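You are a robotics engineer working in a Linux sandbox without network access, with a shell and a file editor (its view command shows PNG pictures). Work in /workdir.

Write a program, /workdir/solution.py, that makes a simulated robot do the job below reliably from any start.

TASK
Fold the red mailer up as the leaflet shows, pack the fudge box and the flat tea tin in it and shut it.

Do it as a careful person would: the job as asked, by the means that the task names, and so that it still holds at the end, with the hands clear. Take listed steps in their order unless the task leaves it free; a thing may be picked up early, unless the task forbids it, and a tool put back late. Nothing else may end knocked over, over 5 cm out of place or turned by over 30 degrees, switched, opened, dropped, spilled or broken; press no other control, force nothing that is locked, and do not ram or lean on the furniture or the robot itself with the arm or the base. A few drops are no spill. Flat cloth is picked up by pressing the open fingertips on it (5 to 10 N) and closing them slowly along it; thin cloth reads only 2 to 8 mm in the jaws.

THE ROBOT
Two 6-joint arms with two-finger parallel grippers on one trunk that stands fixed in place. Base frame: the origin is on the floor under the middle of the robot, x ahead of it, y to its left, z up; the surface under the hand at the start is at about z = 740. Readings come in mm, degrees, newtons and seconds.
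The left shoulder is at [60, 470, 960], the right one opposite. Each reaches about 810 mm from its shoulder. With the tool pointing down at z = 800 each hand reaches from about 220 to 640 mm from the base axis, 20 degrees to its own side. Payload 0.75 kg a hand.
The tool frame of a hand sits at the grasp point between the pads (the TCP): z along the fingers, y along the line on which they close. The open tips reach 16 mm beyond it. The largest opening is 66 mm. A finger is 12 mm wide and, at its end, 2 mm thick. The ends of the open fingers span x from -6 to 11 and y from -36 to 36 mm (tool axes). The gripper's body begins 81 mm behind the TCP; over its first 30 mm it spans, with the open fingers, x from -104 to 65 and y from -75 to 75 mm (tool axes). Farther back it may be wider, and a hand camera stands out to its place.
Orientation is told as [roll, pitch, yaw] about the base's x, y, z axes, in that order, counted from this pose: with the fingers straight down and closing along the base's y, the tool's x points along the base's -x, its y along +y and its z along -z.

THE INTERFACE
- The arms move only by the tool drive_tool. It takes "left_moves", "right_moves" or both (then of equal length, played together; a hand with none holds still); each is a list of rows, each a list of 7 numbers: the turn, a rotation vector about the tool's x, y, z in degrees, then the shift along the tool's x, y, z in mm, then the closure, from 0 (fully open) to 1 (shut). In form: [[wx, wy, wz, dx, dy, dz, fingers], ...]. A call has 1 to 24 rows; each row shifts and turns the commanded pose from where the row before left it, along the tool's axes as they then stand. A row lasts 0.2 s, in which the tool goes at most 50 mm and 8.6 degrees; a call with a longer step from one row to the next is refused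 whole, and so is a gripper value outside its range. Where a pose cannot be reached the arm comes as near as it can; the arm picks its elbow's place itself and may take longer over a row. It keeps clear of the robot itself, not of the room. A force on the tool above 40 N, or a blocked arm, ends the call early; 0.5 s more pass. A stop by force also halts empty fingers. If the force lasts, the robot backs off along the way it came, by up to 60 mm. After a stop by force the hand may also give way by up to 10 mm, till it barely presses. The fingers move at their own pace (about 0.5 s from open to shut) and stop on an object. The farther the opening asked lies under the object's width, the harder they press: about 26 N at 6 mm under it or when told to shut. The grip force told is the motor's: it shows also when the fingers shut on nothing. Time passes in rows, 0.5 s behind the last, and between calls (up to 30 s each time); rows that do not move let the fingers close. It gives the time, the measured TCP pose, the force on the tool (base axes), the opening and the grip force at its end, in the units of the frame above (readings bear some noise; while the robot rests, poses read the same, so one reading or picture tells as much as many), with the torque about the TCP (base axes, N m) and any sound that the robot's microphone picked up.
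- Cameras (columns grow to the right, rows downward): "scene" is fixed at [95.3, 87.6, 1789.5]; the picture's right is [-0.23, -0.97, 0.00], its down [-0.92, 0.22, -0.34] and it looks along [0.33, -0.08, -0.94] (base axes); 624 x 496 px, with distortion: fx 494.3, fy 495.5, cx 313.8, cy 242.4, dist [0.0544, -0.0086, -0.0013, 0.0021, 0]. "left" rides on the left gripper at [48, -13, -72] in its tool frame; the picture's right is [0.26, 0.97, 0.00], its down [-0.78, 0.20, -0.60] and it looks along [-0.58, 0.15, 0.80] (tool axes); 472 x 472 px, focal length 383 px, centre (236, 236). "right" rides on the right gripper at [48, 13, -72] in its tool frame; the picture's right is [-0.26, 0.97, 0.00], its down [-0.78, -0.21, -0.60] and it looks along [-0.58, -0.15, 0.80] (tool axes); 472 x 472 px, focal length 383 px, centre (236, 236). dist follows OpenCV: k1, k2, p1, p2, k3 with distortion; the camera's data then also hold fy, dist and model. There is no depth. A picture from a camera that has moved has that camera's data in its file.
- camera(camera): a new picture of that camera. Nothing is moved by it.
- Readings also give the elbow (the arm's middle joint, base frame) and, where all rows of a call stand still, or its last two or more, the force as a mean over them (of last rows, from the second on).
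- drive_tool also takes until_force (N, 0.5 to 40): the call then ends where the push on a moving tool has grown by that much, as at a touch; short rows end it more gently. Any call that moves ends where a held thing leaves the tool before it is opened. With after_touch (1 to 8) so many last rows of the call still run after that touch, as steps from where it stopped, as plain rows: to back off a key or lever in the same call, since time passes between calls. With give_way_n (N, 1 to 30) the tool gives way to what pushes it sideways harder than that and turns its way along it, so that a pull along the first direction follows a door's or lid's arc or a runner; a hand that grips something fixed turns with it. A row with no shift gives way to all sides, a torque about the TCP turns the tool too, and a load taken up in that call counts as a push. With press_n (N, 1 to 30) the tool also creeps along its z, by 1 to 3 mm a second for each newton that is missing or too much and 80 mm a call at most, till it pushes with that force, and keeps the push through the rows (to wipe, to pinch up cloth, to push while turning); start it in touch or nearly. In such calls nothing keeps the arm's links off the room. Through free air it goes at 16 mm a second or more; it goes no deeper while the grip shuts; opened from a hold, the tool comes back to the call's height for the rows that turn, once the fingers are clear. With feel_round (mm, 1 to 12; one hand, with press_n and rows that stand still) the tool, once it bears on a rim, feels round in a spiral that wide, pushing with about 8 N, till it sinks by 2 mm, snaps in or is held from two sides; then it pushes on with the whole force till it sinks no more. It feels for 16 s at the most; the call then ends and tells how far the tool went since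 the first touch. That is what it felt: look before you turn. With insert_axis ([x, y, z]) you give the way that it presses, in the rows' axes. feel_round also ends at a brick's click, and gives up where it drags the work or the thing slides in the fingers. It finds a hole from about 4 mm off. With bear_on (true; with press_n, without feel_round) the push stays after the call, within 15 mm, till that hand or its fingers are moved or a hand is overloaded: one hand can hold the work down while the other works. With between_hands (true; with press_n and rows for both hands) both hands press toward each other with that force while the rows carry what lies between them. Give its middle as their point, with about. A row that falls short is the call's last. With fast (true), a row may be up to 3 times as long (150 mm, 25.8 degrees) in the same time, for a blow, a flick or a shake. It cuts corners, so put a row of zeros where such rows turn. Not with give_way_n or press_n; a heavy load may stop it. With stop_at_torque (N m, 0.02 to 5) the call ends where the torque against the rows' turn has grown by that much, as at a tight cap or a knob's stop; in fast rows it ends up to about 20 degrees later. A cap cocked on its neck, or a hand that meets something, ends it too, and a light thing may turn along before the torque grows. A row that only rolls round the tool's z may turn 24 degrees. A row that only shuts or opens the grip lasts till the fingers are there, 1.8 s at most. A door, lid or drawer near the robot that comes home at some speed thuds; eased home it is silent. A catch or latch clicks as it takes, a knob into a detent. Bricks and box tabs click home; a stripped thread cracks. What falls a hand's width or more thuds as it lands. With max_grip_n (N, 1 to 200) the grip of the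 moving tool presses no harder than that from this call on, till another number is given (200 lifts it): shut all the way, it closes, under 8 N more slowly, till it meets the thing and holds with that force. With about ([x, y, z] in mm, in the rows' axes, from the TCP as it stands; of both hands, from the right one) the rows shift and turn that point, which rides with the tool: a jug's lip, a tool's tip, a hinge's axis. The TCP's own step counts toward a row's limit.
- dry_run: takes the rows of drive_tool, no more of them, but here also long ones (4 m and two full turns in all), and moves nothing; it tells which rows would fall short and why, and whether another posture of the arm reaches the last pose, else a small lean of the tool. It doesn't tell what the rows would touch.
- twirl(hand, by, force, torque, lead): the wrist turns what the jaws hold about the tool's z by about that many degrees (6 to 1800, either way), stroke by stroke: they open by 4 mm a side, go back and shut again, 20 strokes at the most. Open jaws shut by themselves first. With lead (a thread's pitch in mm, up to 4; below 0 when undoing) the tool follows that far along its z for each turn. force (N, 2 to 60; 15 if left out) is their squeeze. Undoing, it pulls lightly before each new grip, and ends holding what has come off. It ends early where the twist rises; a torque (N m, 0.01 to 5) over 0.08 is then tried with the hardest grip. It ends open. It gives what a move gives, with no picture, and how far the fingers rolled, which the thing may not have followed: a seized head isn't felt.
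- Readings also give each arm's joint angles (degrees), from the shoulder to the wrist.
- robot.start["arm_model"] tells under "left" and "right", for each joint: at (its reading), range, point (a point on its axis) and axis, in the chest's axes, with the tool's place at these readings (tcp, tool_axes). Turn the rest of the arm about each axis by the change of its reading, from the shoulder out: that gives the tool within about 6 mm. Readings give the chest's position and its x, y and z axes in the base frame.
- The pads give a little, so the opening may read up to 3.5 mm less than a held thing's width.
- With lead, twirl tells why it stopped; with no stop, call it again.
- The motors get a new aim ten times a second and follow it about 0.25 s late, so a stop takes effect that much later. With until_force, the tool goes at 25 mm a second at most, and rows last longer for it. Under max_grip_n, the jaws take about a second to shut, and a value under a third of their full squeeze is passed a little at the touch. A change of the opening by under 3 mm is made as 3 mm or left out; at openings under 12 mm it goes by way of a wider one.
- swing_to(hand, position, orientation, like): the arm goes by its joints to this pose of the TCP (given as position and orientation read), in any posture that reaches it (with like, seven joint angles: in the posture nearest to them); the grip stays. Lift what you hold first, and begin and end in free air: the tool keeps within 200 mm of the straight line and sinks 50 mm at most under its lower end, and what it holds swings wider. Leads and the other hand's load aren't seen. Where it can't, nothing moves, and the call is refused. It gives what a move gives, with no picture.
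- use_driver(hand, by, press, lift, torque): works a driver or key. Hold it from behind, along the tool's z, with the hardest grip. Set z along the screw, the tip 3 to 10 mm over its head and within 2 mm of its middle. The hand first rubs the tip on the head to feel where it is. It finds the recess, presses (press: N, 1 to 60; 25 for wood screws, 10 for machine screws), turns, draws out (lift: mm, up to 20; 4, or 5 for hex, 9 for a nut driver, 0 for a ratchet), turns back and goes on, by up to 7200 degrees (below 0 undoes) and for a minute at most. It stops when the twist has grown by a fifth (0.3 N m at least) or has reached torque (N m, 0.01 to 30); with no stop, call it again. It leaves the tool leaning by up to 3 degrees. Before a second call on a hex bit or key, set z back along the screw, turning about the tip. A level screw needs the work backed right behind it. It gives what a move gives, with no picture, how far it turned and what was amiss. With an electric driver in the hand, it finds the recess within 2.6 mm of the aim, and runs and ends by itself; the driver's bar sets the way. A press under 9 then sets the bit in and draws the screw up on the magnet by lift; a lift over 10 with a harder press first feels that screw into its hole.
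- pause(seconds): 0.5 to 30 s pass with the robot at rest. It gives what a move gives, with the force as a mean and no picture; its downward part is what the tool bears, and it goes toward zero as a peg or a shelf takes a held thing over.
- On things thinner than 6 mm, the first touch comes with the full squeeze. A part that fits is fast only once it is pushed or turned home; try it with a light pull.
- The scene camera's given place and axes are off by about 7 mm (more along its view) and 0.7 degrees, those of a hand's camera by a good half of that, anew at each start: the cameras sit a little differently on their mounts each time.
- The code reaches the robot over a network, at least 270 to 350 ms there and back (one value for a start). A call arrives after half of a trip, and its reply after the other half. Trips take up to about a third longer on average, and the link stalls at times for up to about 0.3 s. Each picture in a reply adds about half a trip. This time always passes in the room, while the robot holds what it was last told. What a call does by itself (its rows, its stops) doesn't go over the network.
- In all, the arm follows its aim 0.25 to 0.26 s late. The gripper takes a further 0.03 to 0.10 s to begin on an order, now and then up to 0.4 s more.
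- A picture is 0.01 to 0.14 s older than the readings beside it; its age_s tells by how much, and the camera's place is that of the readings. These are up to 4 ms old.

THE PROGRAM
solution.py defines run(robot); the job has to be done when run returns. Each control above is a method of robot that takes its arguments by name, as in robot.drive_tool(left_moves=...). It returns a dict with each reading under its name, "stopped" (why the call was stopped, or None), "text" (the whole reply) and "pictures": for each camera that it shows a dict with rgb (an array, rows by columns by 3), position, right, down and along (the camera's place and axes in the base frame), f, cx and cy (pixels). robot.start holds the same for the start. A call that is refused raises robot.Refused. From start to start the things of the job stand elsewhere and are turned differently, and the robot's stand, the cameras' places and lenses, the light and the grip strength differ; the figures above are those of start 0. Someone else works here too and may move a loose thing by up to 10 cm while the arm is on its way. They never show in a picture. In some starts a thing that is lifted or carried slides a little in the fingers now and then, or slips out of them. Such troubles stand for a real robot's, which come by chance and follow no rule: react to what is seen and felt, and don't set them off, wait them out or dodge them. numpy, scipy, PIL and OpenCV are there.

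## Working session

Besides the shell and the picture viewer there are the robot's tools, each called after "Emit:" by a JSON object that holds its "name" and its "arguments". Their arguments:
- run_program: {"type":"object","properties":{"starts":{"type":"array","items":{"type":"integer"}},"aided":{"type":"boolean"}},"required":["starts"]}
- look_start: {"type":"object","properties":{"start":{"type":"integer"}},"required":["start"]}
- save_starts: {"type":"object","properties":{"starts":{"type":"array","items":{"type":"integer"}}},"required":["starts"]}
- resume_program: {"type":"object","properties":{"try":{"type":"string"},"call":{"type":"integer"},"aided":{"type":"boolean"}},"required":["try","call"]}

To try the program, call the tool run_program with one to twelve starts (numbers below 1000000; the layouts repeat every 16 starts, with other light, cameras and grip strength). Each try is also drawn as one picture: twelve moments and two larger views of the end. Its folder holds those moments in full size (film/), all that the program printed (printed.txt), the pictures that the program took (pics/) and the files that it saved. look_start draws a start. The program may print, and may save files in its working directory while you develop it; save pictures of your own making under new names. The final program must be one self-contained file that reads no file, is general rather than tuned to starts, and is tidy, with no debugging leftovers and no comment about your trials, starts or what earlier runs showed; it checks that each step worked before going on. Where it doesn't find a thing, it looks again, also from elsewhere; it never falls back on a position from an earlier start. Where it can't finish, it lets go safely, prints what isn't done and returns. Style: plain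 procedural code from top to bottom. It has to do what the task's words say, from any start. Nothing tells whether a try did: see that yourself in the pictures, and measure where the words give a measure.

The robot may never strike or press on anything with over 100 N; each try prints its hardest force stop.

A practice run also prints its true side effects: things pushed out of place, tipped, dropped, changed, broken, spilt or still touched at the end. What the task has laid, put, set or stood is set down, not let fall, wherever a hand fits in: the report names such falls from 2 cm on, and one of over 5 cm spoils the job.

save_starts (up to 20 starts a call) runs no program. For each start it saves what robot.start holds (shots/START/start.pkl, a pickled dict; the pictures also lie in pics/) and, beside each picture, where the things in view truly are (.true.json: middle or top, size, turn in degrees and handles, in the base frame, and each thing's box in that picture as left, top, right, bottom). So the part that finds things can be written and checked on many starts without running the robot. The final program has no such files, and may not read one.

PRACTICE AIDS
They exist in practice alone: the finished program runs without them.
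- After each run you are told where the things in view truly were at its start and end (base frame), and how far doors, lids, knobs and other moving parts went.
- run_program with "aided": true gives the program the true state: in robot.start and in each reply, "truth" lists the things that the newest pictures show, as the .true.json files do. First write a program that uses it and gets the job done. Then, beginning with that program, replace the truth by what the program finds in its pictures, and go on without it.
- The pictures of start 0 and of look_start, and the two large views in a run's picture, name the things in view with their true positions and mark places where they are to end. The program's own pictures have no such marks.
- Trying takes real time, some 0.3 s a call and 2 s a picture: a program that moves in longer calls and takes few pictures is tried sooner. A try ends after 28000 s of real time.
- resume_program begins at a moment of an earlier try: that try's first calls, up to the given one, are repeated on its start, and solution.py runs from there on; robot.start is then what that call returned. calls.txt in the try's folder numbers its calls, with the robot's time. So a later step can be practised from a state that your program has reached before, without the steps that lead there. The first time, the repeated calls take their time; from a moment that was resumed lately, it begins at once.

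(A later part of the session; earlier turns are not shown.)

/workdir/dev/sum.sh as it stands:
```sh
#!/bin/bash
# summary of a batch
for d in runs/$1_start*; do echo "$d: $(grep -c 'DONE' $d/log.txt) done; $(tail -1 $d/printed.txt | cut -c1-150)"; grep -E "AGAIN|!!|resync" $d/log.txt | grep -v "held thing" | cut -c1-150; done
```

```bash
cd /workdir; dev/sum.sh 076
```

```text
runs/076_start48: 13 done; The mailer is folded, packed and shut.
   !! 436 stopped in row 2 (left hand): the force on the tool passed its limit at 42 N (the readings are from after the stop); the commanded pose is n
[436 1194s] AGAIN rolling the left side wall in a move was stopped (stopped in row 2 (left hand): the force on the tool passed its limit at 42 N (the 
[496 1356s] resync l:[-300.2  -25.   239.8] e[ -2.3  -3.3 -12. ] F[0. 0. 1.] | B=89 F=90 Lin=84 Ltop=95 Rbe=90 Rfe=90 Rin=85 Rout=90 Rtop=94 box 382 -
runs/076_start49: 13 done; The mailer is folded, packed and shut.
runs/076_start50: 13 done; The mailer is folded, packed and shut.
   !! 333 stopped in row 3 (right hand): the force on the tool passed its limit at 44 N (the readings are from after the stop); the commanded pose is 
[333 938s] AGAIN rolling the right side wall in a move was stopped (stopped in row 3 (right hand): the force on the tool passed its limit at 44 N (the
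   !! 429 stopped in row 3 (left hand): the force on the tool passed its limit at 42 N (the readings are from after the stop); the commanded pose is n
[429 1197s] AGAIN rolling the left side wall in a move was stopped (stopped in row 3 (left hand): the force on the tool passed its limit at 42 N (the 
runs/076_start51: 13 done; The mailer is folded, packed and shut.
[470 1316s] AGAIN packing the fudge box the fudge box is no longer where it was | B=89 F=90 Lbe=89 Lfe=89 Lin=84 Ltop=95 Rin=86 Rout=90 Rtop=94 box 37
runs/076_start52: 13 done; The mailer is folded, packed and shut.
   !! 363 stopped in row 3 (left hand): the force on the tool passed its limit at 40 N (the readings are from after the stop); the commanded pose is n
[363 1036s] AGAIN rolling the left side wall in a move was stopped (stopped in row 3 (left hand): the force on the tool passed its limit at 40 N (the 
runs/076_start53: 13 done; The mailer is folded, packed and shut.
[56 142s] AGAIN clearing room round the mailer the flat tea tin is no longer where it was |  box 357 88 741 yaw -74 tilt 0
runs/076_start54: 13 done; The mailer is folded, packed and shut.
runs/076_start56: 2 done; Giving up: standing the back wall up has not worked. Not done: standing the back wall up; folding the right ears in; folding the left ears in; clearin
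   !! 154 stopped in row 4 (left hand): the force on the tool passed its limit at 40 N (the readings are from after the stop); the commanded pose is n
[154 409s] AGAIN standing the back wall up a move was stopped (stopped in row 4 (left hand): the force on the tool passed its limit at 40 N (the readi
[168 444s] AGAIN standing the back wall up the mailer does not look as it should | F=87 Lfe=-12 Rbe=44 box 338 20 765 yaw -85 tilt 27
[175 464s] AGAIN standing the back wall up the mailer does not look as it should | F=87 Lfe=-12 Rbe=44 box 338 20 765 yaw -85 tilt 27
[182 484s] AGAIN standing the back wall up the mailer does not look as it should | F=87 Lfe=-12 Rbe=44 box 338 20 765 yaw -85 tilt 27
[189 506s] AGAIN standing the back wall up the mailer does not look as it should | F=87 Lfe=-12 Rbe=44 box 338 20 765 yaw -85 tilt 27
runs/076_start57: 13 done; The mailer is folded, packed and shut.
runs/076_start60: 13 done; The mailer is folded, packed and shut.
runs/076_start62: 13 done; The mailer is folded, packed and shut.
runs/076_start64: 13 done; The mailer is folded, packed and shut.
```

```bash
cd /workdir; wc -l src/*.py; cat dev/sum.sh; cat dev/rl.sh; dev/sum.sh 076 | head -100
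```

```text
  402 src/10_core.py
  280 src/20_blank.py
   44 src/30_model.py
  184 src/35_survey.py
  164 src/40_acts.py
  101 src/45_place.py
   67 src/50_walls.py
   51 src/55_ears.py
  161 src/60_rolls.py
   91 src/65_items.py
  142 src/70_pack.py
  172 src/80_lid.py
   72 src/90_run.py
 1931 total
#!/bin/bash
# summary of a batch
for d in runs/$1_start*; do echo "$d: $(grep -c 'DONE' $d/log.txt) done; $(tail -1 $d/printed.txt | cut -c1-150)"; grep -E "AGAIN|!!|resync" $d/log.txt | grep -v "held thing" | cut -c1-150; done
#!/bin/bash
# short log of a side roll
grep -vE "^ +\.\." $1/log.txt | sed -E 's/ (r|l):\[[^]]*\] e\[[^]]*\]//; s/ box .*yaw.*//; s/box \[[^]]*\] err \[[^]]*\]//' | sed -E 's/\b(B|F|Lbe|Lfe|Rbe|Rfe|LID|TUCK)=[-0-9]+ ?//g; s/^\[([0-9]+) [0-9]+s\]/\1/; s/gap [0-9.]+//; s/F\[[^]]*\]//; s/ +\| +/:/' | sed -E "s/${2:-XXX}(in|out|top)=[-0-9]+ ?//g" | tr '\n' ';' | tr -s ' '; echo
runs/076_start48: 13 done; The mailer is folded, packed and shut.
   !! 436 stopped in row 2 (left hand): the force on the tool passed its limit at 42 N (the readings are from after the stop); the commanded pose is n
[436 1194s] AGAIN rolling the left side wall in a move was stopped (stopped in row 2 (left hand): the force on the tool passed its limit at 42 N (the 
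[496 1356s] resync l:[-300.2  -25.   239.8] e[ -2.3  -3.3 -12. ] F[0. 0. 1.] | B=89 F=90 Lin=84 Ltop=95 Rbe=90 Rfe=90 Rin=85 Rout=90 Rtop=94 box 382 -
runs/076_start49: 13 done; The mailer is folded, packed and shut.
runs/076_start50: 13 done; The mailer is folded, packed and shut.
   !! 333 stopped in row 3 (right hand): the force on the tool passed its limit at 44 N (the readings are from after the stop); the commanded pose is 
[333 938s] AGAIN rolling the right side wall in a move was stopped (stopped in row 3 (right hand): the force on the tool passed its limit at 44 N (the
   !! 429 stopped in row 3 (left hand): the force on the tool passed its limit at 42 N (the readings are from after the stop); the commanded pose is n
[429 1197s] AGAIN rolling the left side wall in a move was stopped (stopped in row 3 (left hand): the force on the tool passed its limit at 42 N (the 
runs/076_start51: 13 done; The mailer is folded, packed and shut.
[470 1316s] AGAIN packing the fudge box the fudge box is no longer where it was | B=89 F=90 Lbe=89 Lfe=89 Lin=84 Ltop=95 Rin=86 Rout=90 Rtop=94 box 37
runs/076_start52: 13 done; The mailer is folded, packed and shut.
   !! 363 stopped in row 3 (left hand): the force on the tool passed its limit at 40 N (the readings are from after the stop); the commanded pose is n
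[363 1036s] AGAIN rolling the left side wall in a move was stopped (stopped in row 3 (left hand): the force on the tool passed its limit at 40 N (the 
runs/076_start53: 13 done; The mailer is folded, packed and shut.
[56 142s] AGAIN clearing room round the mailer the flat tea tin is no longer where it was |  box 357 88 741 yaw -74 tilt 0
runs/076_start54: 13 done; The mailer is folded, packed and shut.
runs/076_start56: 2 done; Giving up: standing the back wall up has not worked. Not done: standing the back wall up; folding the right ears in; folding the left ears in; clearin
   !! 154 stopped in row 4 (left hand): the force on the tool passed its limit at 40 N (the readings are from after the stop); the commanded pose is n
[154 409s] AGAIN standing the back wall up a move was stopped (stopped in row 4 (left hand): the force on the tool passed its limit at 40 N (the readi
[168 444s] AGAIN standing the back wall up the mailer does not look as it should | F=87 Lfe=-12 Rbe=44 box 338 20 765 yaw -85 tilt 27
[175 464s] AGAIN standing the back wall up the mailer does not look as it should | F=87 Lfe=-12 Rbe=44 box 338 20 765 yaw -85 tilt 27
[182 484s] AGAIN standing the back wall up the mailer does not look as it should | F=87 Lfe=-12 Rbe=44 box 338 20 765 yaw -85 tilt 27
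[189 506s] AGAIN standing the back wall up the mailer does not look as it should | F=87 Lfe=-12 Rbe=44 box 338 20 765 yaw -85 tilt 27
runs/076_start57: 13 done; The mailer is folded, packed and shut.
runs/076_start60: 13 done; The mailer is folded, packed and shut.
runs/076_start62: 13 done; The mailer is folded, packed and shut.
runs/076_start64: 13 done; The mailer is folded, packed and shut.
```

```bash
cd /workdir; cat src/60_rolls.py
```

```text
# ---------------------------------------------------------------- the double side walls

def side_parts(hand):
    return [f"{hand} {part}" for part in ("outer", "top", "inner")]


def inner_grip(hand, angles, slope=None, gap=None, down=0.0):
    """The jaws on the inner wall of a side whose three creases are at `angles`, with the fingers at `slope` to the table."""
    slope = sum(angles) if slope is None else slope
    pivot, way, _ = crease(f"{hand} inner", dict(zip(side_parts(hand), angles)))
    axes = tool(own(hand, [-cos(slope), 0.14, -sin(slope)]), [0, -1, 0])
    return spot(pivot + [0, -14, 0] + 42 * way, axes, TIP - 16 * UP, gap, -down * UP)


def lift_side(robot, hand):
    """Prises an inner wall off the table, takes it and stands the outer wall up by it."""
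    names, folds = side_parts(hand), STATE["folds"]
    for tries in range(4):
        if sum(folds[part] for part in names) > 25:
            break
        if tries == 3:
            raise Failed(f"the {hand} inner wall does not come up")
        prise_up(robot, hand, names[2], 55.7, [0, -30, 0], [0, 1, 0], 9)
        folds.update(zip(names, (5, 20, 20)))
        say("prised", hand)
        lift_off(robot, [hand], 50)
        check_hold(robot, OTHER[hand], *names)
        say("seen")
    angles = [folds[part] for part in names]
    grip = inner_grip(hand, angles, max(sum(angles), 55), 28.0)
    travel(robot, hand, shifted(grip, 25 * UP, 50))
    move(robot, {hand: [shifted(grip, back=40), grip]}, step=7)
    say("around", hand, grip["at"])
    squeeze(robot, hand, 0.0)
    say(f"grip {opening(hand)}", hand, grip["at"])
    check_grip(hand, "inner wall")
    move(robot, {hand: [inner_grip(hand, angles, down=angles[0] / 30) for angles in np.linspace([5, 25, 25], [90, 0, 0], 11)]}, rest=2)
    say("lifted", hand, grip["at"])
    folds.update(zip(names, (43, 16, 16)))
    grip = inner_grip(hand, [43, 16, 16], gap=24.0)
    move(robot, {hand: [inner_grip(hand, angles) for angles in np.linspace([78, 4, 4], [43, 16, 16], 4)] + [grip]}, step=7, rest=2)
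    say("back", hand, grip["at"])
    move(robot, {hand: [shifted(grip, back=45)]}, step=10, rest=0)


def grip_front(robot, hand):
    """Holds the mailer down by its front wall, with the wall upright."""
    axes = leaning(hand, 24, 0, 180)
    pivot, up, _ = crease("front", STATE["folds"])
    grip = spot(pivot + own(hand, [42, 0, 0]) + 40 * up, axes, gap=36.0)
    travel(robot, hand, shifted(grip, 70 * UP))
    STATE["folds"]["front"] = 90.0
    upright = spot(pivot + own(hand, [42, 0, 40]), axes, gap=0.0)
    move(robot, {hand: [grip, upright]}, step=7, rest=3)
    check_grip(hand, "front wall")
    move(robot, {hand: [dict(upright, push=-10 * UP)]})


def straighten_back(robot, hand):
    """Draws the back wall upright by a folded ear, so that an inner wall can pass it."""
    name, route = f"{hand} back ear", []
    for angle in (STATE["folds"]["back"], 93):
        folds = {"back": angle, name: 88}
        (pivot, up, _), out = crease("back", folds), crease(name, folds)[1]
        route.append(spot(pivot + own(hand, [85, 0, 0]) + 30 * up + 34 * out, leaning(hand, angle - 60, -88, 90), gap=0.0))
    travel(robot, hand, shifted(route[0], back=70, gap=30.0))
    move(robot, {hand: [dict(route[0], gap=30.0), route[0]]}, step=7, rest=3)
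    check_grip(hand, name)
    STATE["folds"]["back"] = 93.0
    move(robot, {hand: [route[1], dict(route[1], push=-10 * UP)]}, step=4, swing=4)
    say("straight", hand)
    let_go(robot, hand)
    STATE["folds"]["back"] = 85.0
    watch(robot, SIDE, "back")


# The way of the inner fingertip over a side wall. Columns: its distance from the mailer's middle and its height, the
# tool's lean outward and to the front, the push inward and downward, and the opening. Bearing close to the crease, the
# fingertip draws the narrow wall top along, which would else leave the whole fold to the inner wall's crease.
ROLL_WAY = [(160, 52, 15, 8, 0, 0, 17.5), (136, 53, 15, 8, 1, 0, 17.5), (113.5, 66, 20, 5, 1, 0, 17.5),
            (97, 69.5, 24, 2, 1, 0, 17.5), (84, 70, 27, 1, 3, 2, 17.5), (77.5, 66.5, 27, 1, 4, 5, 17.5),
            (74.5, 60, 27, 1, 3, 6, 17.5), (74.5, 54, 27, 1, 1, 6, 17.5), (74.5, 47, 20, 4, 0, 6, 17.5),
            (69, 33, 8, 10, 0, 2, 23.0), (65, 16, 0, 16, 0, 0, 25.0), (84.5, 16, 0, 16, 0, 0, 0.0)]
# A wall that has been rolled in and has sprung out again is stood up by the outer finger.
SECOND_ROLL_WAY = [(112, 58, 21, 5, 0, 0, 52.0), (80, 63, 23, 3, 1, 0, 52.0), (46, 65, 25, 2, 2, 0, 50.0),
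                   (66, 65, 27, 1, 2, 0, 27.0), (77, 61, 27, 1, 2, 6, 15.0)] + ROLL_WAY[7:]
# One that stands, with its tab not quite home, is taken from above.
STANDING_WAY = [(72, z, 0, 16, 0, 0, 26.0) for z in (78, 50, 16)] + ROLL_WAY[-1:]


def astride(hand, x, z, outward, frontward, inward, down, gap):
    lean = rot_x(frontward) @ rot_y(END[hand] * outward)
    axes = tool(lean @ -UP, lean @ [0, 1, 0])
    return spot(own(hand, [x, max(-6 - 0.35 * z, -24), z]), axes, finger_tip(axes, own(hand, [-1, 0, 0]), gap), gap,
                own(hand, [-inward, 0, -down]))


def pinch_side(robot, hand):
    """Wipes an inner wall down with the open jaws, pinches it against the outer one and lets go again."""
    outer, top, inner = (STATE["folds"][part] for part in side_parts(hand))
    way = ROLL_WAY if top + inner < 85 else SECOND_ROLL_WAY if outer < 80 else STANDING_WAY
    route = [astride(hand, *row) for row in way]
    travel(robot, hand, shifted(route[0], back=40))
    move(robot, {hand: route[:2]}, step=8, rest=0)
    say("at", hand, route[0]["at"])
    for k, goal in enumerate(route[2:]):
        move(robot, {hand: [goal]}, step=4)
        say(f"roll {k + 2} gap {opening(hand)}", hand, goal["at"])
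        if lag(hand)[2] > 12:
            move(robot, {hand: [shifted(here(hand)), shifted(astride(hand, *ROLL_WAY[4]), 25 * UP, gap=30.0)]}, rest=0)
            raise Failed(f"the {hand} inner wall does not go down")
    squeeze(robot, hand, 0.0)
    say(f"shut {opening(hand)}", hand)
    limit_grip(robot, hand, 7)
    say(f"light {opening(hand)} {STATE['reply'][hand + '_grasp_force']}", hand)
    for z, down in ((14, 5), (11, 10), (9, 13)):
        move(robot, {hand: [astride(hand, 84.5, z, 0, 16, 0, down, 0.0)]}, step=1.5, rest=2)
        say(f"slide {opening(hand)} {STATE['reply'][hand + '_grasp_force']}", hand)
    limit_grip(robot, hand)
    move(robot, {hand: [astride(hand, 72, z, 0, 16, 0, 0, 26.0) for z in (15, 78)]}, step=8, rest=0)


def press_top(robot, hand):
    """Presses with the edge of the shut fingertips across a side wall's top, so that its tab goes home."""
    top = spot(own(hand, [81, -6, 62]), leaning(hand, 18, -95, 55), gap=0.0)
    move(robot, {hand: [shifted(top, 20 * UP), shifted(top, 10 * UP)]}, step=8, swing=8, rest=0)
    say("above", hand)
    move(robot, {hand: [top, dict(top, push=-13 * UP)]}, step=4, rest=2)
    say("pressed", hand)
    move(robot, {hand: [shifted(top), shifted(top, 60 * UP)]}, step=10, rest=0)


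def roll_side(robot, hand):
    """Stands a side wall up and rolls its inner wall in, until the tab clicks into its slot."""
    folds, holder, names = STATE["folds"], OTHER[hand], side_parts(hand)
    place_tray(robot)
    if folds["back"] < 84 and folds[f"{holder} outer"] < 20:
        straighten_back(robot, holder)
    grip_front(robot, holder)
    say("hold", holder)
    check_hold(robot, holder)
    if folds[names[0]] < 25:
        lift_side(robot, hand)
        check_hold(robot, holder, *names)
        if folds[names[0]] < 25:
            raise Failed(f"the {hand} side wall has not come up")
    clicks, stood = STATE["clicks"], folds[names[0]] >= 80
    pinch_side(robot, hand)
    press_top(robot, hand)
    folds.update(zip(names, (90, 92, 88)), back=89)
    say("rolled", hand)
    let_go(robot, holder)
    watch(robot, SIDE, *names)
    if folds[names[0]] < 80 or not (stood or STATE["clicks"] > clicks):
        return False
    held = {"front": 90.0, "back": 90.0, f"{hand} front ear": 90.0, f"{hand} back ear": 90.0, **dict(zip(names, (89.5, 93.0, 86.0)))}
    folds.update(held)
    STATE["locked"].update(held)
    return True
```

```bash
cd /workdir; grep -nE -B12 -A3 '!! 436' runs/076_start48/log.txt | cut -c1-330; echo ------; grep -nE -B8 -A2 '!! (333|429)' runs/076_start50/log.txt | cut -c1-330; echo -----; grep -nE -B8 -A2 '!! 363' runs/076_start52/log.txt | cut -c1-330
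```

```text
158-[417 1148s] around l:[-185.1  -15.1   30. ] e[ 0.9 -1.1 -3.5] F[-2. -2.  2.] | B=89 F=90 Lbe=85 Lfe=86 Lin=40 Rbe=89 Rin=85 Rout=90 Rtop=95 box 383 -8 742 yaw -92 tilt 0
159-[418 1150s] grip 2.3 l:[-179.8  -14.6   33.8] e[ 6.2 -0.6  0.2] F[ 2. -3.  7.] | B=89 F=90 Lbe=85 Lfe=86 Lin=50 Rbe=89 Rin=85 Rout=90 Rtop=95 box 382 -7 741 yaw -92 tilt 0
160-[420 1157s] lifted l:[-87.7 -14.3 107.4] e[ 0.3 -0.3 -1.1] F[-5. -4.  7.] | F=90 Lbe=90 Lfe=90 Lin=4 Lout=90 Ltop=-3 Rbe=89 Rin=85 Rout=90 Rtop=95 box 383 -8 741 yaw -92 tilt 0
161-[421 1161s] back l:[-145.   -15.8   85.8] e[ 0.  -1.8 -1.8] F[ 3.  2. -1.] | B=89 F=90 Lbe=86 Lfe=88 Lin=28 Lout=46 Rbe=89 Rin=85 Rout=90 Rtop=95 box 383 -8 742 yaw -92 tilt 0
162-   ~~ 426 agree 0.92 box [385.1  -2.6 -91.1] err [ 1.1 -0.5  0.1] Lout=45(46) Ltop=14 Lin=14
163-[429 1182s] at l:[-135.8  -24.8   50.5] e[ 0.2 -0.8 -2.5] F[-3. -1.  1.] | B=89 F=90 Lbe=86 Lfe=88 Lin=32 Lout=56 Rbe=89 Rin=85 Rout=90 Rtop=95 box 383 -8 742 yaw -92 tilt 0
164-[430 1185s] roll 2 gap 17.9 l:[-113.   -25.2   63.2] e[ 0.5 -1.2 -2.8] F[-2. -2. -0.] | B=89 F=90 Lbe=88 Lfe=88 Lin=29 Lout=71 Rbe=89 Rin=85 Rout=90 Rtop=95 box 383 -8 742 yaw -92 tilt 0
165-[431 1187s] roll 3 gap 17.9 l:[-96.8 -24.5  66.9] e[ 0.2 -0.5 -2.6] F[-4. -3.  1.] | B=89 F=90 Lbe=89 Lfe=89 Lin=29 Lout=85 Rbe=89 Rin=85 Rout=90 Rtop=95 box 383 -8 742 yaw -92 tilt 0
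166-[432 1189s] roll 4 gap 17.1 l:[-86.8 -24.2  67. ] e[-2.8 -0.2 -3. ] F[-11.  -6.   7.] | B=89 F=90 Lbe=93 Lfe=93 Lin=37 Lout=91 Ltop=16 Rbe=89 Rin=85 Rout=90 Rtop=95 box 383 -8 741 yaw -92 tilt 0
167-[433 1190s] roll 5 gap 17.5 l:[-80.8 -23.9  61.9] e[-3.3  0.1 -4.6] F[-11.  -2.   8.] | B=89 F=90 Lbe=96 Lfe=96 Lin=37 Lout=91 Ltop=73 Rbe=89 Rin=85 Rout=90 Rtop=95 box 383 -8 741 yaw -92 tilt 0
168-[434 1192s] roll 6 gap 16.7 l:[-79.3 -23.8  58.3] e[-4.8  0.2 -1.7] F[-17.  -6.  16.] | B=89 F=90 Lbe=97 Lfe=97 Lin=36 Lout=91 Ltop=98 Rbe=89 Rin=85 Rout=90 Rtop=95 box 383 -8 741 yaw -92 tilt 0
169-[435 1193s] roll 7 gap 17.1 l:[-78.8 -23.   58. ] e[-4.3  1.   4. ] F[-18.  -6.  24.] | B=89 F=90 Lbe=96 Lfe=98 Lin=37 Lout=91 Ltop=99 Rbe=89 Rin=85 Rout=90 Rtop=95 box 383 -9 741 yaw -93 tilt 0
170:   !! 436 stopped in row 2 (left hand): the force on the tool passed its limit at 42 N (the readings are from after the stop); the commanded pose is now the mea
171-[436 1194s] AGAIN rolling the left side wall in a move was stopped (stopped in row 2 (left hand): the force on the tool passed its limit at 42 N (the readings are from after the stop); the commanded pose is now the measured one) | B=89 F=90 Lbe=96 Lfe=97 Lin=37 Lout=91 Ltop=98 Rbe=89 Rin=85 Rout=90 Rtop=95 box 385 -10 741 ya
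172-   ~~ 448 agree 0.89 box [386.5  -3.7 -91.5] err [ 0.8 -0.5 -0.3] Lbe=15(86) Ltop=42(54) Lin=43(29)
173-[452 1246s] hold r:[ 42.3 -54.2  37.1] e[ 0.3 -2.7 -4.4] F[-2.  3. 16.] | B=89 F=90 Lbe=86 Lfe=88 Lin=29 Rbe=89 Rfe=89 Rin=85 Rout=90 Rtop=94 box 382 -9 742 yaw -92 tilt 0
------
104-   ~~ 323 agree 0.87 box [386.5   4.7 -88.3] err [ 0.5  0.  -0.8] Lbe=91(86) Rout=45(45) Rtop=13 Rin=13
105-[326 926s] at r:[136.  -25.5  52.3] e[ 0.  -1.5 -0.7] F[ 2. -1.  1.] | B=83 F=90 Lbe=86 Lfe=88 Rbe=87 Rfe=88 Rin=25 Rout=58 Rtop=4 box 385 2 742 yaw -88 tilt 0
106-[327 928s] roll 2 gap 17.9 r:[113.4 -24.7  64.5] e[-0.1 -0.7 -1.5] F[ 2. -3.  1.] | B=83 F=90 Lbe=86 Lfe=88 Rbe=87 Rfe=88 Rin=24 Rout=70 Rtop=4 box 385 2 742 yaw -88 tilt 0
107-[328 930s] roll 3 gap 17.6 r:[ 97.8 -25.   67.9] e[ 0.8 -1.  -1.6] F[ 3. -2.  1.] | B=83 F=90 Lbe=86 Lfe=88 Rbe=88 Rfe=89 Rin=24 Rout=84 Rtop=4 box 385 2 742 yaw -88 tilt 0
108-[329 932s] roll 4 gap 17.1 r:[ 87.7 -24.4  67.4] e[ 3.7 -0.4 -2.6] F[10. -4.  6.] | B=83 F=90 Lbe=86 Lfe=88 Rbe=96 Rfe=106 Rin=24 Rout=91 Rtop=11 box 385 2 741 yaw -88 tilt 0
109-[330 934s] roll 5 gap 17.4 r:[ 82.2 -20.3  65.2] e[ 4.7  3.7 -1.3] F[10. -1.  8.] | B=83 F=90 Lbe=86 Lfe=88 Rbe=99 Rfe=117 Rin=23 Rout=91 Rtop=56 box 386 3 741 yaw -88 tilt 0
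110-[331 935s] roll 6 gap 17.4 r:[ 78.7 -20.6  61.7] e[4.2 3.4 1.7] F[12. -2. 15.] | B=83 F=90 Lbe=86 Lfe=88 Rbe=98 Rfe=114 Rin=22 Rout=91 Rtop=87 box 386 3 741 yaw -88 tilt 0
111-[332 936s] roll 7 gap 17.6 r:[ 78.4 -20.3  61.4] e[3.9 3.7 7.4] F[15. -3. 29.] | B=83 F=90 Lbe=86 Lfe=88 Rbe=98 Rfe=114 Rin=20 Rout=91 Rtop=88 box 386 3 741 yaw -88 tilt 0
112:   !! 333 stopped in row 3 (right hand): the force on the tool passed its limit at 44 N (the readings are from after the stop); the commanded pose is now the me
113-[333 938s] AGAIN rolling the right side wall in a move was stopped (stopped in row 3 (right hand): the force on the tool passed its limit at 44 N (the readings are from after the stop); the commanded pose is now the measured one) | B=83 F=90 Lbe=86 Lfe=88 Rbe=97 Rfe=108 Rin=22 Rout=91 Rtop=85 box 387 4 741 yaw -88 tilt 0
114-   ~~ 345 agree 0.84 box [387.9  16.1 -89.6] err [ 0.2  0.2 -0.2] Rtop=37(48) Rin=35(23)
--
151-[415 1162s] lifted l:[-87.7 -13.5 106.9] e[ 0.3  0.5 -1.6] F[-6. -4.  9.] | F=90 Lbe=90 Lfe=90 Lin=5 Lout=90 Ltop=-4 Rbe=89 Rin=85 Rout=90 Rtop=94 box 388 11 741 yaw -89 tilt 0
152-[416 1167s] back l:[-144.2  -14.7   84.8] e[ 0.8 -0.7 -2.7] F[ 3.  2. -1.] | B=89 F=90 Lbe=86 Lfe=88 Lin=26 Lout=46 Rbe=89 Rin=85 Rout=90 Rtop=94 box 388 11 742 yaw -89 tilt 0
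153-   ~~ 421 agree 0.88 box [388.9  12.9 -88.5] err [ 0.9 -1.  -0.1] Lout=46(46) Ltop=13 Lin=13
154-[424 1188s] at l:[-135.7  -24.2   49. ] e[ 0.3 -0.2 -4. ] F[-2. -2.  1.] | B=89 F=90 Lbe=86 Lfe=88 Lin=28 Lout=59 Rbe=89 Rin=85 Rout=90 Rtop=94 box 387 11 742 yaw -89 tilt 0
155-[425 1190s] roll 2 gap 17.9 l:[-113.5  -24.9   60.5] e[-0.  -0.9 -5.5] F[-3. -2.  1.] | B=89 F=90 Lbe=88 Lfe=88 Lin=26 Lout=71 Ltop=2 Rbe=89 Rin=85 Rout=90 Rtop=94 box 387 11 742 yaw -89 tilt 0
156-[426 1193s] roll 3 gap 17.9 l:[-96.8 -25.6  64.8] e[ 0.2 -1.6 -4.7] F[-3. -3.  0.] | B=89 F=90 Lbe=89 Lfe=89 Lin=26 Lout=86 Ltop=2 Rbe=89 Rin=85 Rout=90 Rtop=94 box 387 11 742 yaw -89 tilt 0
157-[427 1194s] roll 4 gap 16.5 l:[-89.4 -23.4  63.9] e[-5.4  0.6 -6.1] F[-15.  -5.   8.] | B=89 F=90 Lbe=104 Lfe=104 Lin=26 Lout=91 Ltop=8 Rbe=89 Rin=85 Rout=90 Rtop=94 box 388 10 741 yaw -89 tilt 0
158-[428 1196s] roll 5 gap 16.0 l:[-86.5 -21.8  63.7] e[-9.   2.2 -2.8] F[-27.  -8.  22.] | B=89 F=90 Lbe=117 Lfe=116 Lin=26 Lout=91 Ltop=5 Rbe=89 Rin=85 Rout=90 Rtop=94 box 389 9 741 yaw -90 tilt 0
159:   !! 429 stopped in row 3 (left hand): the force on the tool passed its limit at 42 N (the readings are from after the stop); the commanded pose is now the mea
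160-[429 1197s] AGAIN rolling the left side wall in a move was stopped (stopped in row 3 (left hand): the force on the tool passed its limit at 42 N (the readings are from after the stop); the commanded pose is now the measured one) | B=89 F=91 Lbe=107 Lfe=107 Lin=26 Lout=91 Rbe=89 Rin=85 Rout=90 Rtop=94 box 390 7 741 yaw -90 ti
161-   ~~ 441 agree 0.84 box [390.2  42.2 -81.9] err [ 0.5  0.1 -0.3] Lout=1(7) Ltop=24(14)
-----
125-[349 1001s] lifted l:[-88.4 -15.3 106.9] e[-0.4 -1.3 -1.6] F[-5. -3.  8.] | F=90 Lbe=90 Lfe=90 Lout=90 Rbe=89 Rin=84 Rout=90 Rtop=95 box 383 0 741 yaw -90 tilt 0
126-[350 1006s] back l:[-144.9  -14.7   86.7] e[ 0.1 -0.7 -0.9] F[ 3.  3. -1.] | B=89 F=90 Lbe=84 Lfe=89 Lin=21 Lout=46 Ltop=6 Rbe=89 Rin=84 Rout=90 Rtop=95 box 383 0 742 yaw -90 tilt 0
127-   ~~ 355 agree 0.90 box [382.3  -2.7 -89.6] err [ 0.5 -0.4  0.5] Lout=46(45) Ltop=13 Lin=13
128-[358 1027s] at l:[-134.2  -26.    50.3] e[ 1.8 -2.  -2.7] F[-3. -2.  1.] | B=89 F=90 Lbe=86 Lfe=89 Lin=23 Lout=59 Ltop=6 Rbe=89 Rin=85 Rout=90 Rtop=95 box 383 0 742 yaw -90 tilt 0
129-[359 1029s] roll 2 gap 17.1 l:[-113.2  -24.7   62.7] e[ 0.3 -0.7 -3.3] F[-3. -3.  0.] | B=89 F=90 Lbe=88 Lfe=89 Lin=21 Lout=70 Ltop=6 Rbe=89 Rin=85 Rout=90 Rtop=95 box 383 0 742 yaw -90 tilt 0
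130-[360 1031s] roll 3 gap 17.1 l:[-97.7 -25.1  65.5] e[-0.7 -1.1 -4. ] F[-3. -2.  1.] | B=89 F=90 Lbe=89 Lfe=89 Lin=21 Lout=84 Ltop=6 Rbe=89 Rin=85 Rout=90 Rtop=95 box 383 0 742 yaw -90 tilt 0
131-[361 1033s] roll 4 gap 16.1 l:[-88.8 -23.4  64.4] e[-4.8  0.6 -5.6] F[-13.  -5.   5.] | B=89 F=90 Lbe=93 Lfe=93 Lin=21 Lout=91 Ltop=12 Rbe=89 Rin=85 Rout=90 Rtop=95 box 384 -1 741 yaw -90 tilt 0
132-[362 1034s] roll 5 gap 15.5 l:[-86.1 -22.   64.4] e[-8.6  2.  -2.1] F[-23.  -7.  17.] | B=88 F=90 Lbe=112 Lfe=112 Lin=21 Lout=91 Ltop=11 Rbe=89 Rin=85 Rout=90 Rtop=95 box 385 -2 741 yaw -90 tilt 0
133:   !! 363 stopped in row 3 (left hand): the force on the tool passed its limit at 40 N (the readings are from after the stop); the commanded pose is now the mea
134-[363 1036s] AGAIN rolling the left side wall in a move was stopped (stopped in row 3 (left hand): the force on the tool passed its limit at 40 N (the readings are from after the stop); the commanded pose is now the measured one) | B=89 F=90 Lbe=106 Lfe=107 Lin=21 Lout=91 Ltop=5 Rbe=89 Rin=85 Rout=90 Rtop=95 box 386 -4 741 ya
135-   ~~ 375 agree 0.82 box [374.9  32.3 -82.2] err [0.6 0.5 0. ] 
```

```bash
cd /workdir; cat src/10_core.py
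```

```text
import re
from collections import defaultdict

import cv2
import numpy as np
from scipy.ndimage import gaussian_filter, map_coordinates
from scipy.optimize import minimize
from scipy.spatial.transform import Rotation

# Lengths are in mm, angles in degrees, forces in N.

SIDE = {"left": 1, "right": -1}
OTHER = {"left": "right", "right": "left"}
TABLE = 740.0
UP = np.array([0.0, 0.0, 1.0])
STATE = {"clicks": 0, "folds": defaultdict(float), "locked": set()}


class Failed(Exception):
    """A step did not work."""


# ---------------------------------------------------------------- geometry

def unit(v):
    v = np.array(v, float)
    return v / np.linalg.norm(v)


def turn(vector):
    return Rotation.from_rotvec(vector, degrees=True).as_matrix()


def turn_of(matrix):
    return Rotation.from_matrix(matrix).as_rotvec(degrees=True)


def rot_x(a):
    c, s = np.cos(np.radians(a)), np.sin(np.radians(a))
    return np.array([[1, 0, 0], [0, c, -s], [0, s, c]])


def rot_y(a):
    c, s = np.cos(np.radians(a)), np.sin(np.radians(a))
    return np.array([[c, 0, s], [0, 1, 0], [-s, 0, c]])


def rot_z(a):
    c, s = np.cos(np.radians(a)), np.sin(np.radians(a))
    return np.array([[c, -s, 0], [s, c, 0], [0, 0, 1]])


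def cos(a):
    return np.cos(np.radians(a))


def sin(a):
    return np.sin(np.radians(a))


def heading(v):
    return np.degrees(np.arctan2(v[1], v[0]))


def wrap(a, period=360):
    return (a + period / 2) % period - period / 2


def frame(z, x):
    """Tool axes with the fingers along z and the tool's x as near as can be to x."""
    z, x = unit(z), np.array(x, float)
    x = unit(x - z * (x @ z))
    return np.column_stack([x, np.cross(z, x), z])


def fit(misfit, start, spread, scales, rounds=4, guess=None):
    """Least squares that heeds outliers less and less; `spread` is how far each unknown may be from `start`."""
    start, spread = np.array(start, float), np.array(spread, float)
    x, nudges = ((start if guess is None else guess) - start) / spread, np.minimum(0.02, 0.05 / spread)
    for scale in np.repeat(scales, rounds):
        r = misfit(start + x * spread)
        slopes = np.array([(misfit(start + (x + nudge) * spread) - r) / nudge.sum() for nudge in np.diag(nudges)]).T
        weighted = slopes.T / (1 + (r / scale) ** 2) / (2 * scale) ** 2
        x = x - np.linalg.solve(weighted @ slopes + np.eye(len(x)), weighted @ r + x)
    return start + x * spread


# ---------------------------------------------------------------- the arms

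FLANGE = np.array([[0.0, 0, 1], [0, 1, 0], [-1, 0, 0]])
TOOL_DOWN = np.diag([-1.0, 1, -1])
LIMITS = np.array([[-175, 175], [-104, 70], [2, 178], [-175, 175], [-105, 126], [-175, 175.0]])
FRICTION = np.array([0.16, 1.15, 0.45, 0.14, 0.17, 0.22])  # degrees that a moving joint trails its aim
STIFFNESS = np.array([2.5, 3.2, 3.2, 1.4, 2.2, 0.4])  # N m per degree
PARKED = np.array([-10.0, -10, 80, 0, 100, 0])
ALOFT = np.array([22.0, -4, 106])
WATCHING = np.r_[ALOFT, 14, 72, -82]
TIP = np.array([3.0, 0, 16])


def shoulder(hand):
    return np.array([60.0, 470 * SIDE[hand], 960])


def chain(hand, q):
    """TCP, tool axes, and a point on and the axis of each joint."""
    s, base = SIDE[hand], shoulder(hand)
    a0 = rot_z(-s * q[0])
    a1 = a0 @ rot_y(q[1])
    a2 = a1 @ rot_y(q[2] - 90)
    a3 = a2 @ rot_x(-s * q[3])
    a4 = a3 @ rot_y(q[4])
    a5 = a4 @ rot_x(-s * q[5])
    elbow = base + a1 @ [60, 0, 300]
    wrist = elbow + 300 * a2[:, 0]
    points = np.array([base, base, elbow, wrist, wrist, wrist])
    axes = np.array([-s * UP, a0[:, 1], a1[:, 1], -s * a2[:, 0], a3[:, 1], -s * a4[:, 0]])
    return wrist + 199.7 * a5[:, 0], a5 @ FLANGE, points, axes


def forward(hand, q):
    return chain(hand, q)[:2]


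def inverse(hand, p, axes, near=(0, 0, 0, 0, 60, 0)):
    """Joint angles for a TCP pose, or None where it is out of reach."""
    s, flange = SIDE[hand], axes @ FLANGE.T
    w = p - 199.7 * flange[:, 0] - shoulder(hand)
    span, upper, crook = np.linalg.norm(w), np.hypot(60, 300), np.arctan2(60, 300)
    if not 100 < span < upper + 299.5:
        return None
    at_shoulder = np.arccos((upper ** 2 + span ** 2 - 300 ** 2) / (2 * upper * span))
    at_elbow = np.arccos((upper ** 2 + 300 ** 2 - span ** 2) / (2 * upper * 300))
    lift = np.degrees(np.arctan2(np.hypot(w[0], w[1]), w[2]) - at_shoulder - crook)
    bend = np.degrees(np.pi - at_elbow + crook)
    m = (rot_z(heading(w)) @ rot_y(lift + bend - 90)).T @ flange
    found = [np.array([-s * heading(w), lift, bend, -s * heading((-k * m[2, 0], k * m[1, 0])),
                       k * np.degrees(np.arccos(np.clip(m[0, 0], -1, 1))), -s * heading((k * m[0, 2], k * m[0, 1]))])
             for k in (1, -1)]
    return min(found, key=lambda q: np.abs(q - near)[3:].sum())


def within_limits(q, margin=2):
    return q is not None and np.all(q > LIMITS[:, 0] + margin) and np.all(q < LIMITS[:, 1] - margin)


def joint_torques(hand, q, point, force):
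    _, _, points, axes = chain(hand, q)
    return (np.cross((point - points) / 1000, force) * axes).sum(1)


def sag(hand, q):
    """How far the joints settle beyond their aim under the arm's weight."""
    p, axes, points, _ = chain(hand, q)
    masses = ((0.8, 0.4 * points[0] + 0.6 * points[2]), (0.7, (points[2] + points[3]) / 2), (0.9, p - 125 * axes[:, 2]))
    out = rot_z(-SIDE[hand] * q[0])[:, 0]
    torque = sum(0.00981 * mass * (centre - points[0]) @ out for mass, centre in masses)
    return np.array([0, 1.4 + 0.22 * (torque - 7.3), 0.1, 0, 0, 0])


def read_pose(hand):
    reply = STATE["reply"]
    axes = Rotation.from_euler("xyz", reply[hand + "_orientation"], degrees=True).as_matrix() @ TOOL_DOWN
    return np.array(reply[hand + "_position"], float), axes


def read_joints(hand):
    told = np.delete(np.array(STATE["reply"][hand + "_joint angles"], float), 2)
    q = inverse(hand, *read_pose(hand), told)
    return told if q is None or np.abs(q - told).max() > 1 else (q + told) / 2


def true_joints(hand):
    return read_joints(hand) + STATE[hand]["offset"]


def true_pose(hand):
    """Where the TCP is, going by the readings and the calibration."""
    q, (p, axes) = read_joints(hand), read_pose(hand)
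    p0, axes0 = forward(hand, q)
    p1, axes1 = forward(hand, q + STATE[hand]["offset"])
    return p + p1 - p0, axes1


def true_point(hand, point=TIP):
    p, axes = true_pose(hand)
    return p + axes @ point


def wanted_pose(hand):
    return forward(hand, STATE[hand]["want"])


def opening(hand):
    return STATE["reply"][hand + "_grip_width"]


def lag(hand):
    """How far the fingertips are from where they are wanted."""
    p, axes = wanted_pose(hand)
    return true_point(hand) - p - axes @ TIP


def force_on(hand):
    reply = STATE["reply"]
    return np.array(reply.get(hand + "_mean force", reply[hand + "_wrist_force"]), float)


def start_from_here(hand):
    """After a stop the robot holds both arms where they are."""
    arm = STATE[hand]
    arm.update(want=true_joints(hand), way=np.zeros(6), push=np.zeros(3))
    arm["aim"] = aim_for(hand)


def aim_for(hand):
    """The pose to command so that the soft joints come to the wanted angles and give the wanted push."""
    arm = STATE[hand]
    q = arm["want"]
    p, axes = forward(hand, q)
    load = joint_torques(hand, q, p + axes @ TIP, arm["push"]) / STIFFNESS
    aim = q - arm["offset"] - sag(hand, q) + FRICTION * arm["way"] + load
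    return forward(hand, np.clip(aim, LIMITS[:, 0] + 1, LIMITS[:, 1] - 1))


def send(robot, aims, **options):
    """Plays lists of (position, axes, closure), one list for each hand; returns how many rows were left by a stop."""
    count = len(next(iter(aims.values())))
    for first in range(0, count, 24):
        moves = {}
        for hand, poses in aims.items():
            p, axes = STATE[hand]["aim"]
            moves[hand + "_moves"] = []
            for p1, axes1, closure in poses[first:first + 24]:
                row = [*turn_of(axes.T @ axes1), *axes.T @ (p1 - p), closure]
                moves[hand + "_moves"].append([float(v) for v in row])
                p, axes = p1, axes1
            STATE[hand]["aim"] = p, axes
        STATE["reply"] = robot.drive_tool(**moves, **options)
        STATE["clicks"] += "click" in str(STATE["reply"].get("heard"))
        if STATE["reply"]["stopped"]:
            for hand in SIDE:
                start_from_here(hand)
            row = re.search(r"row (\d+)", STATE["reply"]["stopped"])
            return max(count - first - (int(row.group(1)) if row else 1) + 1, 1)
    return 0


def limit_grip(robot, hand, force=200):
    send(robot, {hand: [(*STATE[hand]["aim"], 1 - STATE[hand]["gap"] / 66)]}, max_grip_n=force)


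def aim_rows(paths, rest):
    """The poses to command for joint paths, and for each the step of the paths that it belongs to."""
    aims, steps = {hand: [] for hand in paths}, []

    def add_row(step):
        new = {hand: aim_for(hand) for hand in paths}
        old = {hand: aims[hand][-1][:2] if aims[hand] else STATE[hand]["aim"] for hand in paths}
        turns = {hand: turn_of(old[hand][1].T @ new[hand][1]) for hand in paths}
        parts = int(max(max(np.linalg.norm(new[h][0] - old[h][0]) / 48, np.linalg.norm(turns[h]) / 8.4) for h in paths)) + 1
        steps.extend([step] * parts)
        for hand in paths:
            for k in np.arange(1, parts + 1) / parts:
                aims[hand].append((old[hand][0] + k * (new[hand][0] - old[hand][0]), old[hand][1] @ turn(k * turns[hand]),
                                   float(np.clip(1 - STATE[hand]["gap"] / 66, 0, 1))))

    for i in range(max(len(path) for path in paths.values()) + rest):
        now = {hand: path[min(i, len(path) - 1)] for hand, path in paths.items()}
        reverses = False
        for hand, (q, _, _) in now.items():
            arm = STATE[hand]
            way = np.clip(arm["way"] + (q - arm["want"]) / 0.06, -1, 1)
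            reverses |= np.any((np.abs(way - arm["way"]) * FRICTION > 0.8) & (np.abs(q - arm["want"]) > 0.15))
            arm["way"] = way
        if reverses:
            add_row(i)
        for hand, (q, gap, push) in now.items():
            STATE[hand].update(want=q, gap=gap, push=push)
        add_row(i)
    return aims, steps


def follow(robot, paths, rest=1, carrying=False):
    """Plays lists of (true joint angles, opening, push), one list for each hand.

    Card that slides between the fingers counts to the robot as lost: that ends the move only while `carrying`."""
    for _ in range(6):
        holding = {hand: [(STATE[hand]["want"], STATE[hand]["gap"], STATE[hand]["push"])] for hand in SIDE
                   if hand not in paths and STATE[hand]["push"].any()}
        aims, steps = aim_rows(paths, rest)
        left = send(robot, aims)
        if not left:
            return
        if carrying or "held thing" not in STATE["reply"]["stopped"]:
            break
        paths = {hand: path[min(max(steps[-left] - 1, 0), len(path) - 1):] for hand, path in paths.items()}
        paths.update(holding)
        for hand, path in paths.items():
            STATE[hand]["gap"] = path[0][1]
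    raise Failed(f"a move was stopped ({STATE['reply']['stopped']})")


def station(point, axes, at=TIP, gap=None, push=(0, 0, 0)):
    """A pose on the way: the tool's point `at` lies on `point`; the opening and push are those on arrival."""
    return dict(point=np.array(point, float), axes=axes, at=np.array(at, float), gap=gap, push=np.array(push, float))


def plan(routes, step=6.0, swing=6.0):
    """Joint paths through lists of stations; the hands pass their n-th stations together."""
    paths = {hand: [] for hand in routes}
    now = {hand: (STATE[hand]["want"], STATE[hand]["gap"], STATE[hand]["push"]) for hand in routes}
    for i in range(max(len(route) for route in routes.values())):
        legs, rows = {}, 1
        for hand, route in routes.items():
            goal = route[min(i, len(route) - 1)]
            p, axes = forward(hand, now[hand][0])
            start, vector = p + axes @ goal["at"], turn_of(axes.T @ goal["axes"])
            gap = now[hand][1] if goal["gap"] is None else goal["gap"]
            legs[hand] = goal, start, axes, vector, gap
            rows = max(rows, np.linalg.norm(goal["point"] - start) / step, np.linalg.norm(vector) / swing,
                       abs(gap - now[hand][1]) / (4 * step), np.linalg.norm(goal["push"] - now[hand][2]) / 5)
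        rows = int(np.ceil(rows - 0.01))
        for hand, (goal, start, axes, vector, gap) in legs.items():
            q, gap0, push0 = now[hand]
            for k in np.arange(1, rows + 1) / rows:
                turned = axes @ turn(k * vector)
                point = start + k * (goal["point"] - start)
                q = inverse(hand, point - turned @ goal["at"], turned, q)
                if not within_limits(q, -3):
                    raise Failed(f"the {hand} arm cannot reach {np.round(point)}")
                paths[hand].append((q, gap0 + k * (gap - gap0), push0 + k * (goal["push"] - push0)))
            now[hand] = paths[hand][-1]
    return paths


def move(robot, routes, step=6.0, swing=6.0, rest=1, carrying=False):
    follow(robot, plan(routes, step, swing), rest, carrying)


def squeeze(robot, hand, gap):
    """Opens or shuts the jaws where they are, and gives the opening that they come to."""
    follow(robot, {hand: [(STATE[hand]["want"], gap, STATE[hand]["push"])]}, rest=3)
    return opening(hand)


def dwell(robot, seconds):
    """A crease that is held bent for a while springs back less."""
    STATE["reply"] = robot.pause(seconds=seconds)


def joint_line(hand, q0, q1, step=40.0):
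    count = 1
    while True:
        line = [q0 + (q1 - q0) * k / count for k in range(count + 1)]
        poses = [forward(hand, q) for q in line]
        if all(np.linalg.norm(a[0] - b[0]) < step and np.linalg.norm(turn_of(a[1].T @ b[1])) < 7.5
               for a, b in zip(poses, poses[1:])):
            return line[1:]
        count += max(1, count // 4)


def swing_joints(robot, goals, gap=None, step=40.0, rest=2):
    """Takes hands through free air, by their joints, through lists of joint angles."""
    paths = {}
    for hand, postures in goals.items():
        line = [STATE[hand]["want"]]
        for q in postures:
            line += joint_line(hand, line[-1], q, step)
        line.insert(-1, 0.3 * line[-2] + 0.7 * line[-1])
        paths[hand] = [(q, STATE[hand]["gap"] if gap is None else gap, np.zeros(3)) for q in line[1:]]
    follow(robot, paths, rest)


def swing_to(robot, hand, q):
    """Lets the robot itself bring a free hand to a posture; its aim is known afterwards."""
    before = dict(STATE[hand])
    STATE[hand].update(want=q, way=np.zeros(6), push=np.zeros(3))
    p, axes = aim_for(hand)
    angles = Rotation.from_matrix(axes @ TOOL_DOWN).as_euler("xyz", degrees=True)
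    try:
        STATE["reply"] = robot.swing_to(hand=hand, position=p.tolist(), orientation=angles.tolist(),
                                        like=np.insert(q, 2, 0).tolist())
    except robot.Refused as refusal:
        STATE[hand] = before
        raise Failed(f"a swing was refused ({refusal})")
    STATE[hand]["aim"] = p, axes
    if STATE["reply"]["stopped"]:
        for hand in SIDE:
            start_from_here(hand)


def take_arms(robot):
    """Parks both arms, out of the scene camera's way, at a known aim."""
    STATE["reply"] = robot.start
    for hand in SIDE:
        p, axes = read_pose(hand)
        picture = robot.start["pictures"][hand]
        STATE[hand] = dict(offset=np.zeros(6), gap=66.0, lens=axes.T @ (picture["position"] - p),
                           view=axes.T @ camera_axes(picture))
    for hand in SIDE:
        swing_to(robot, hand, PARKED)
```

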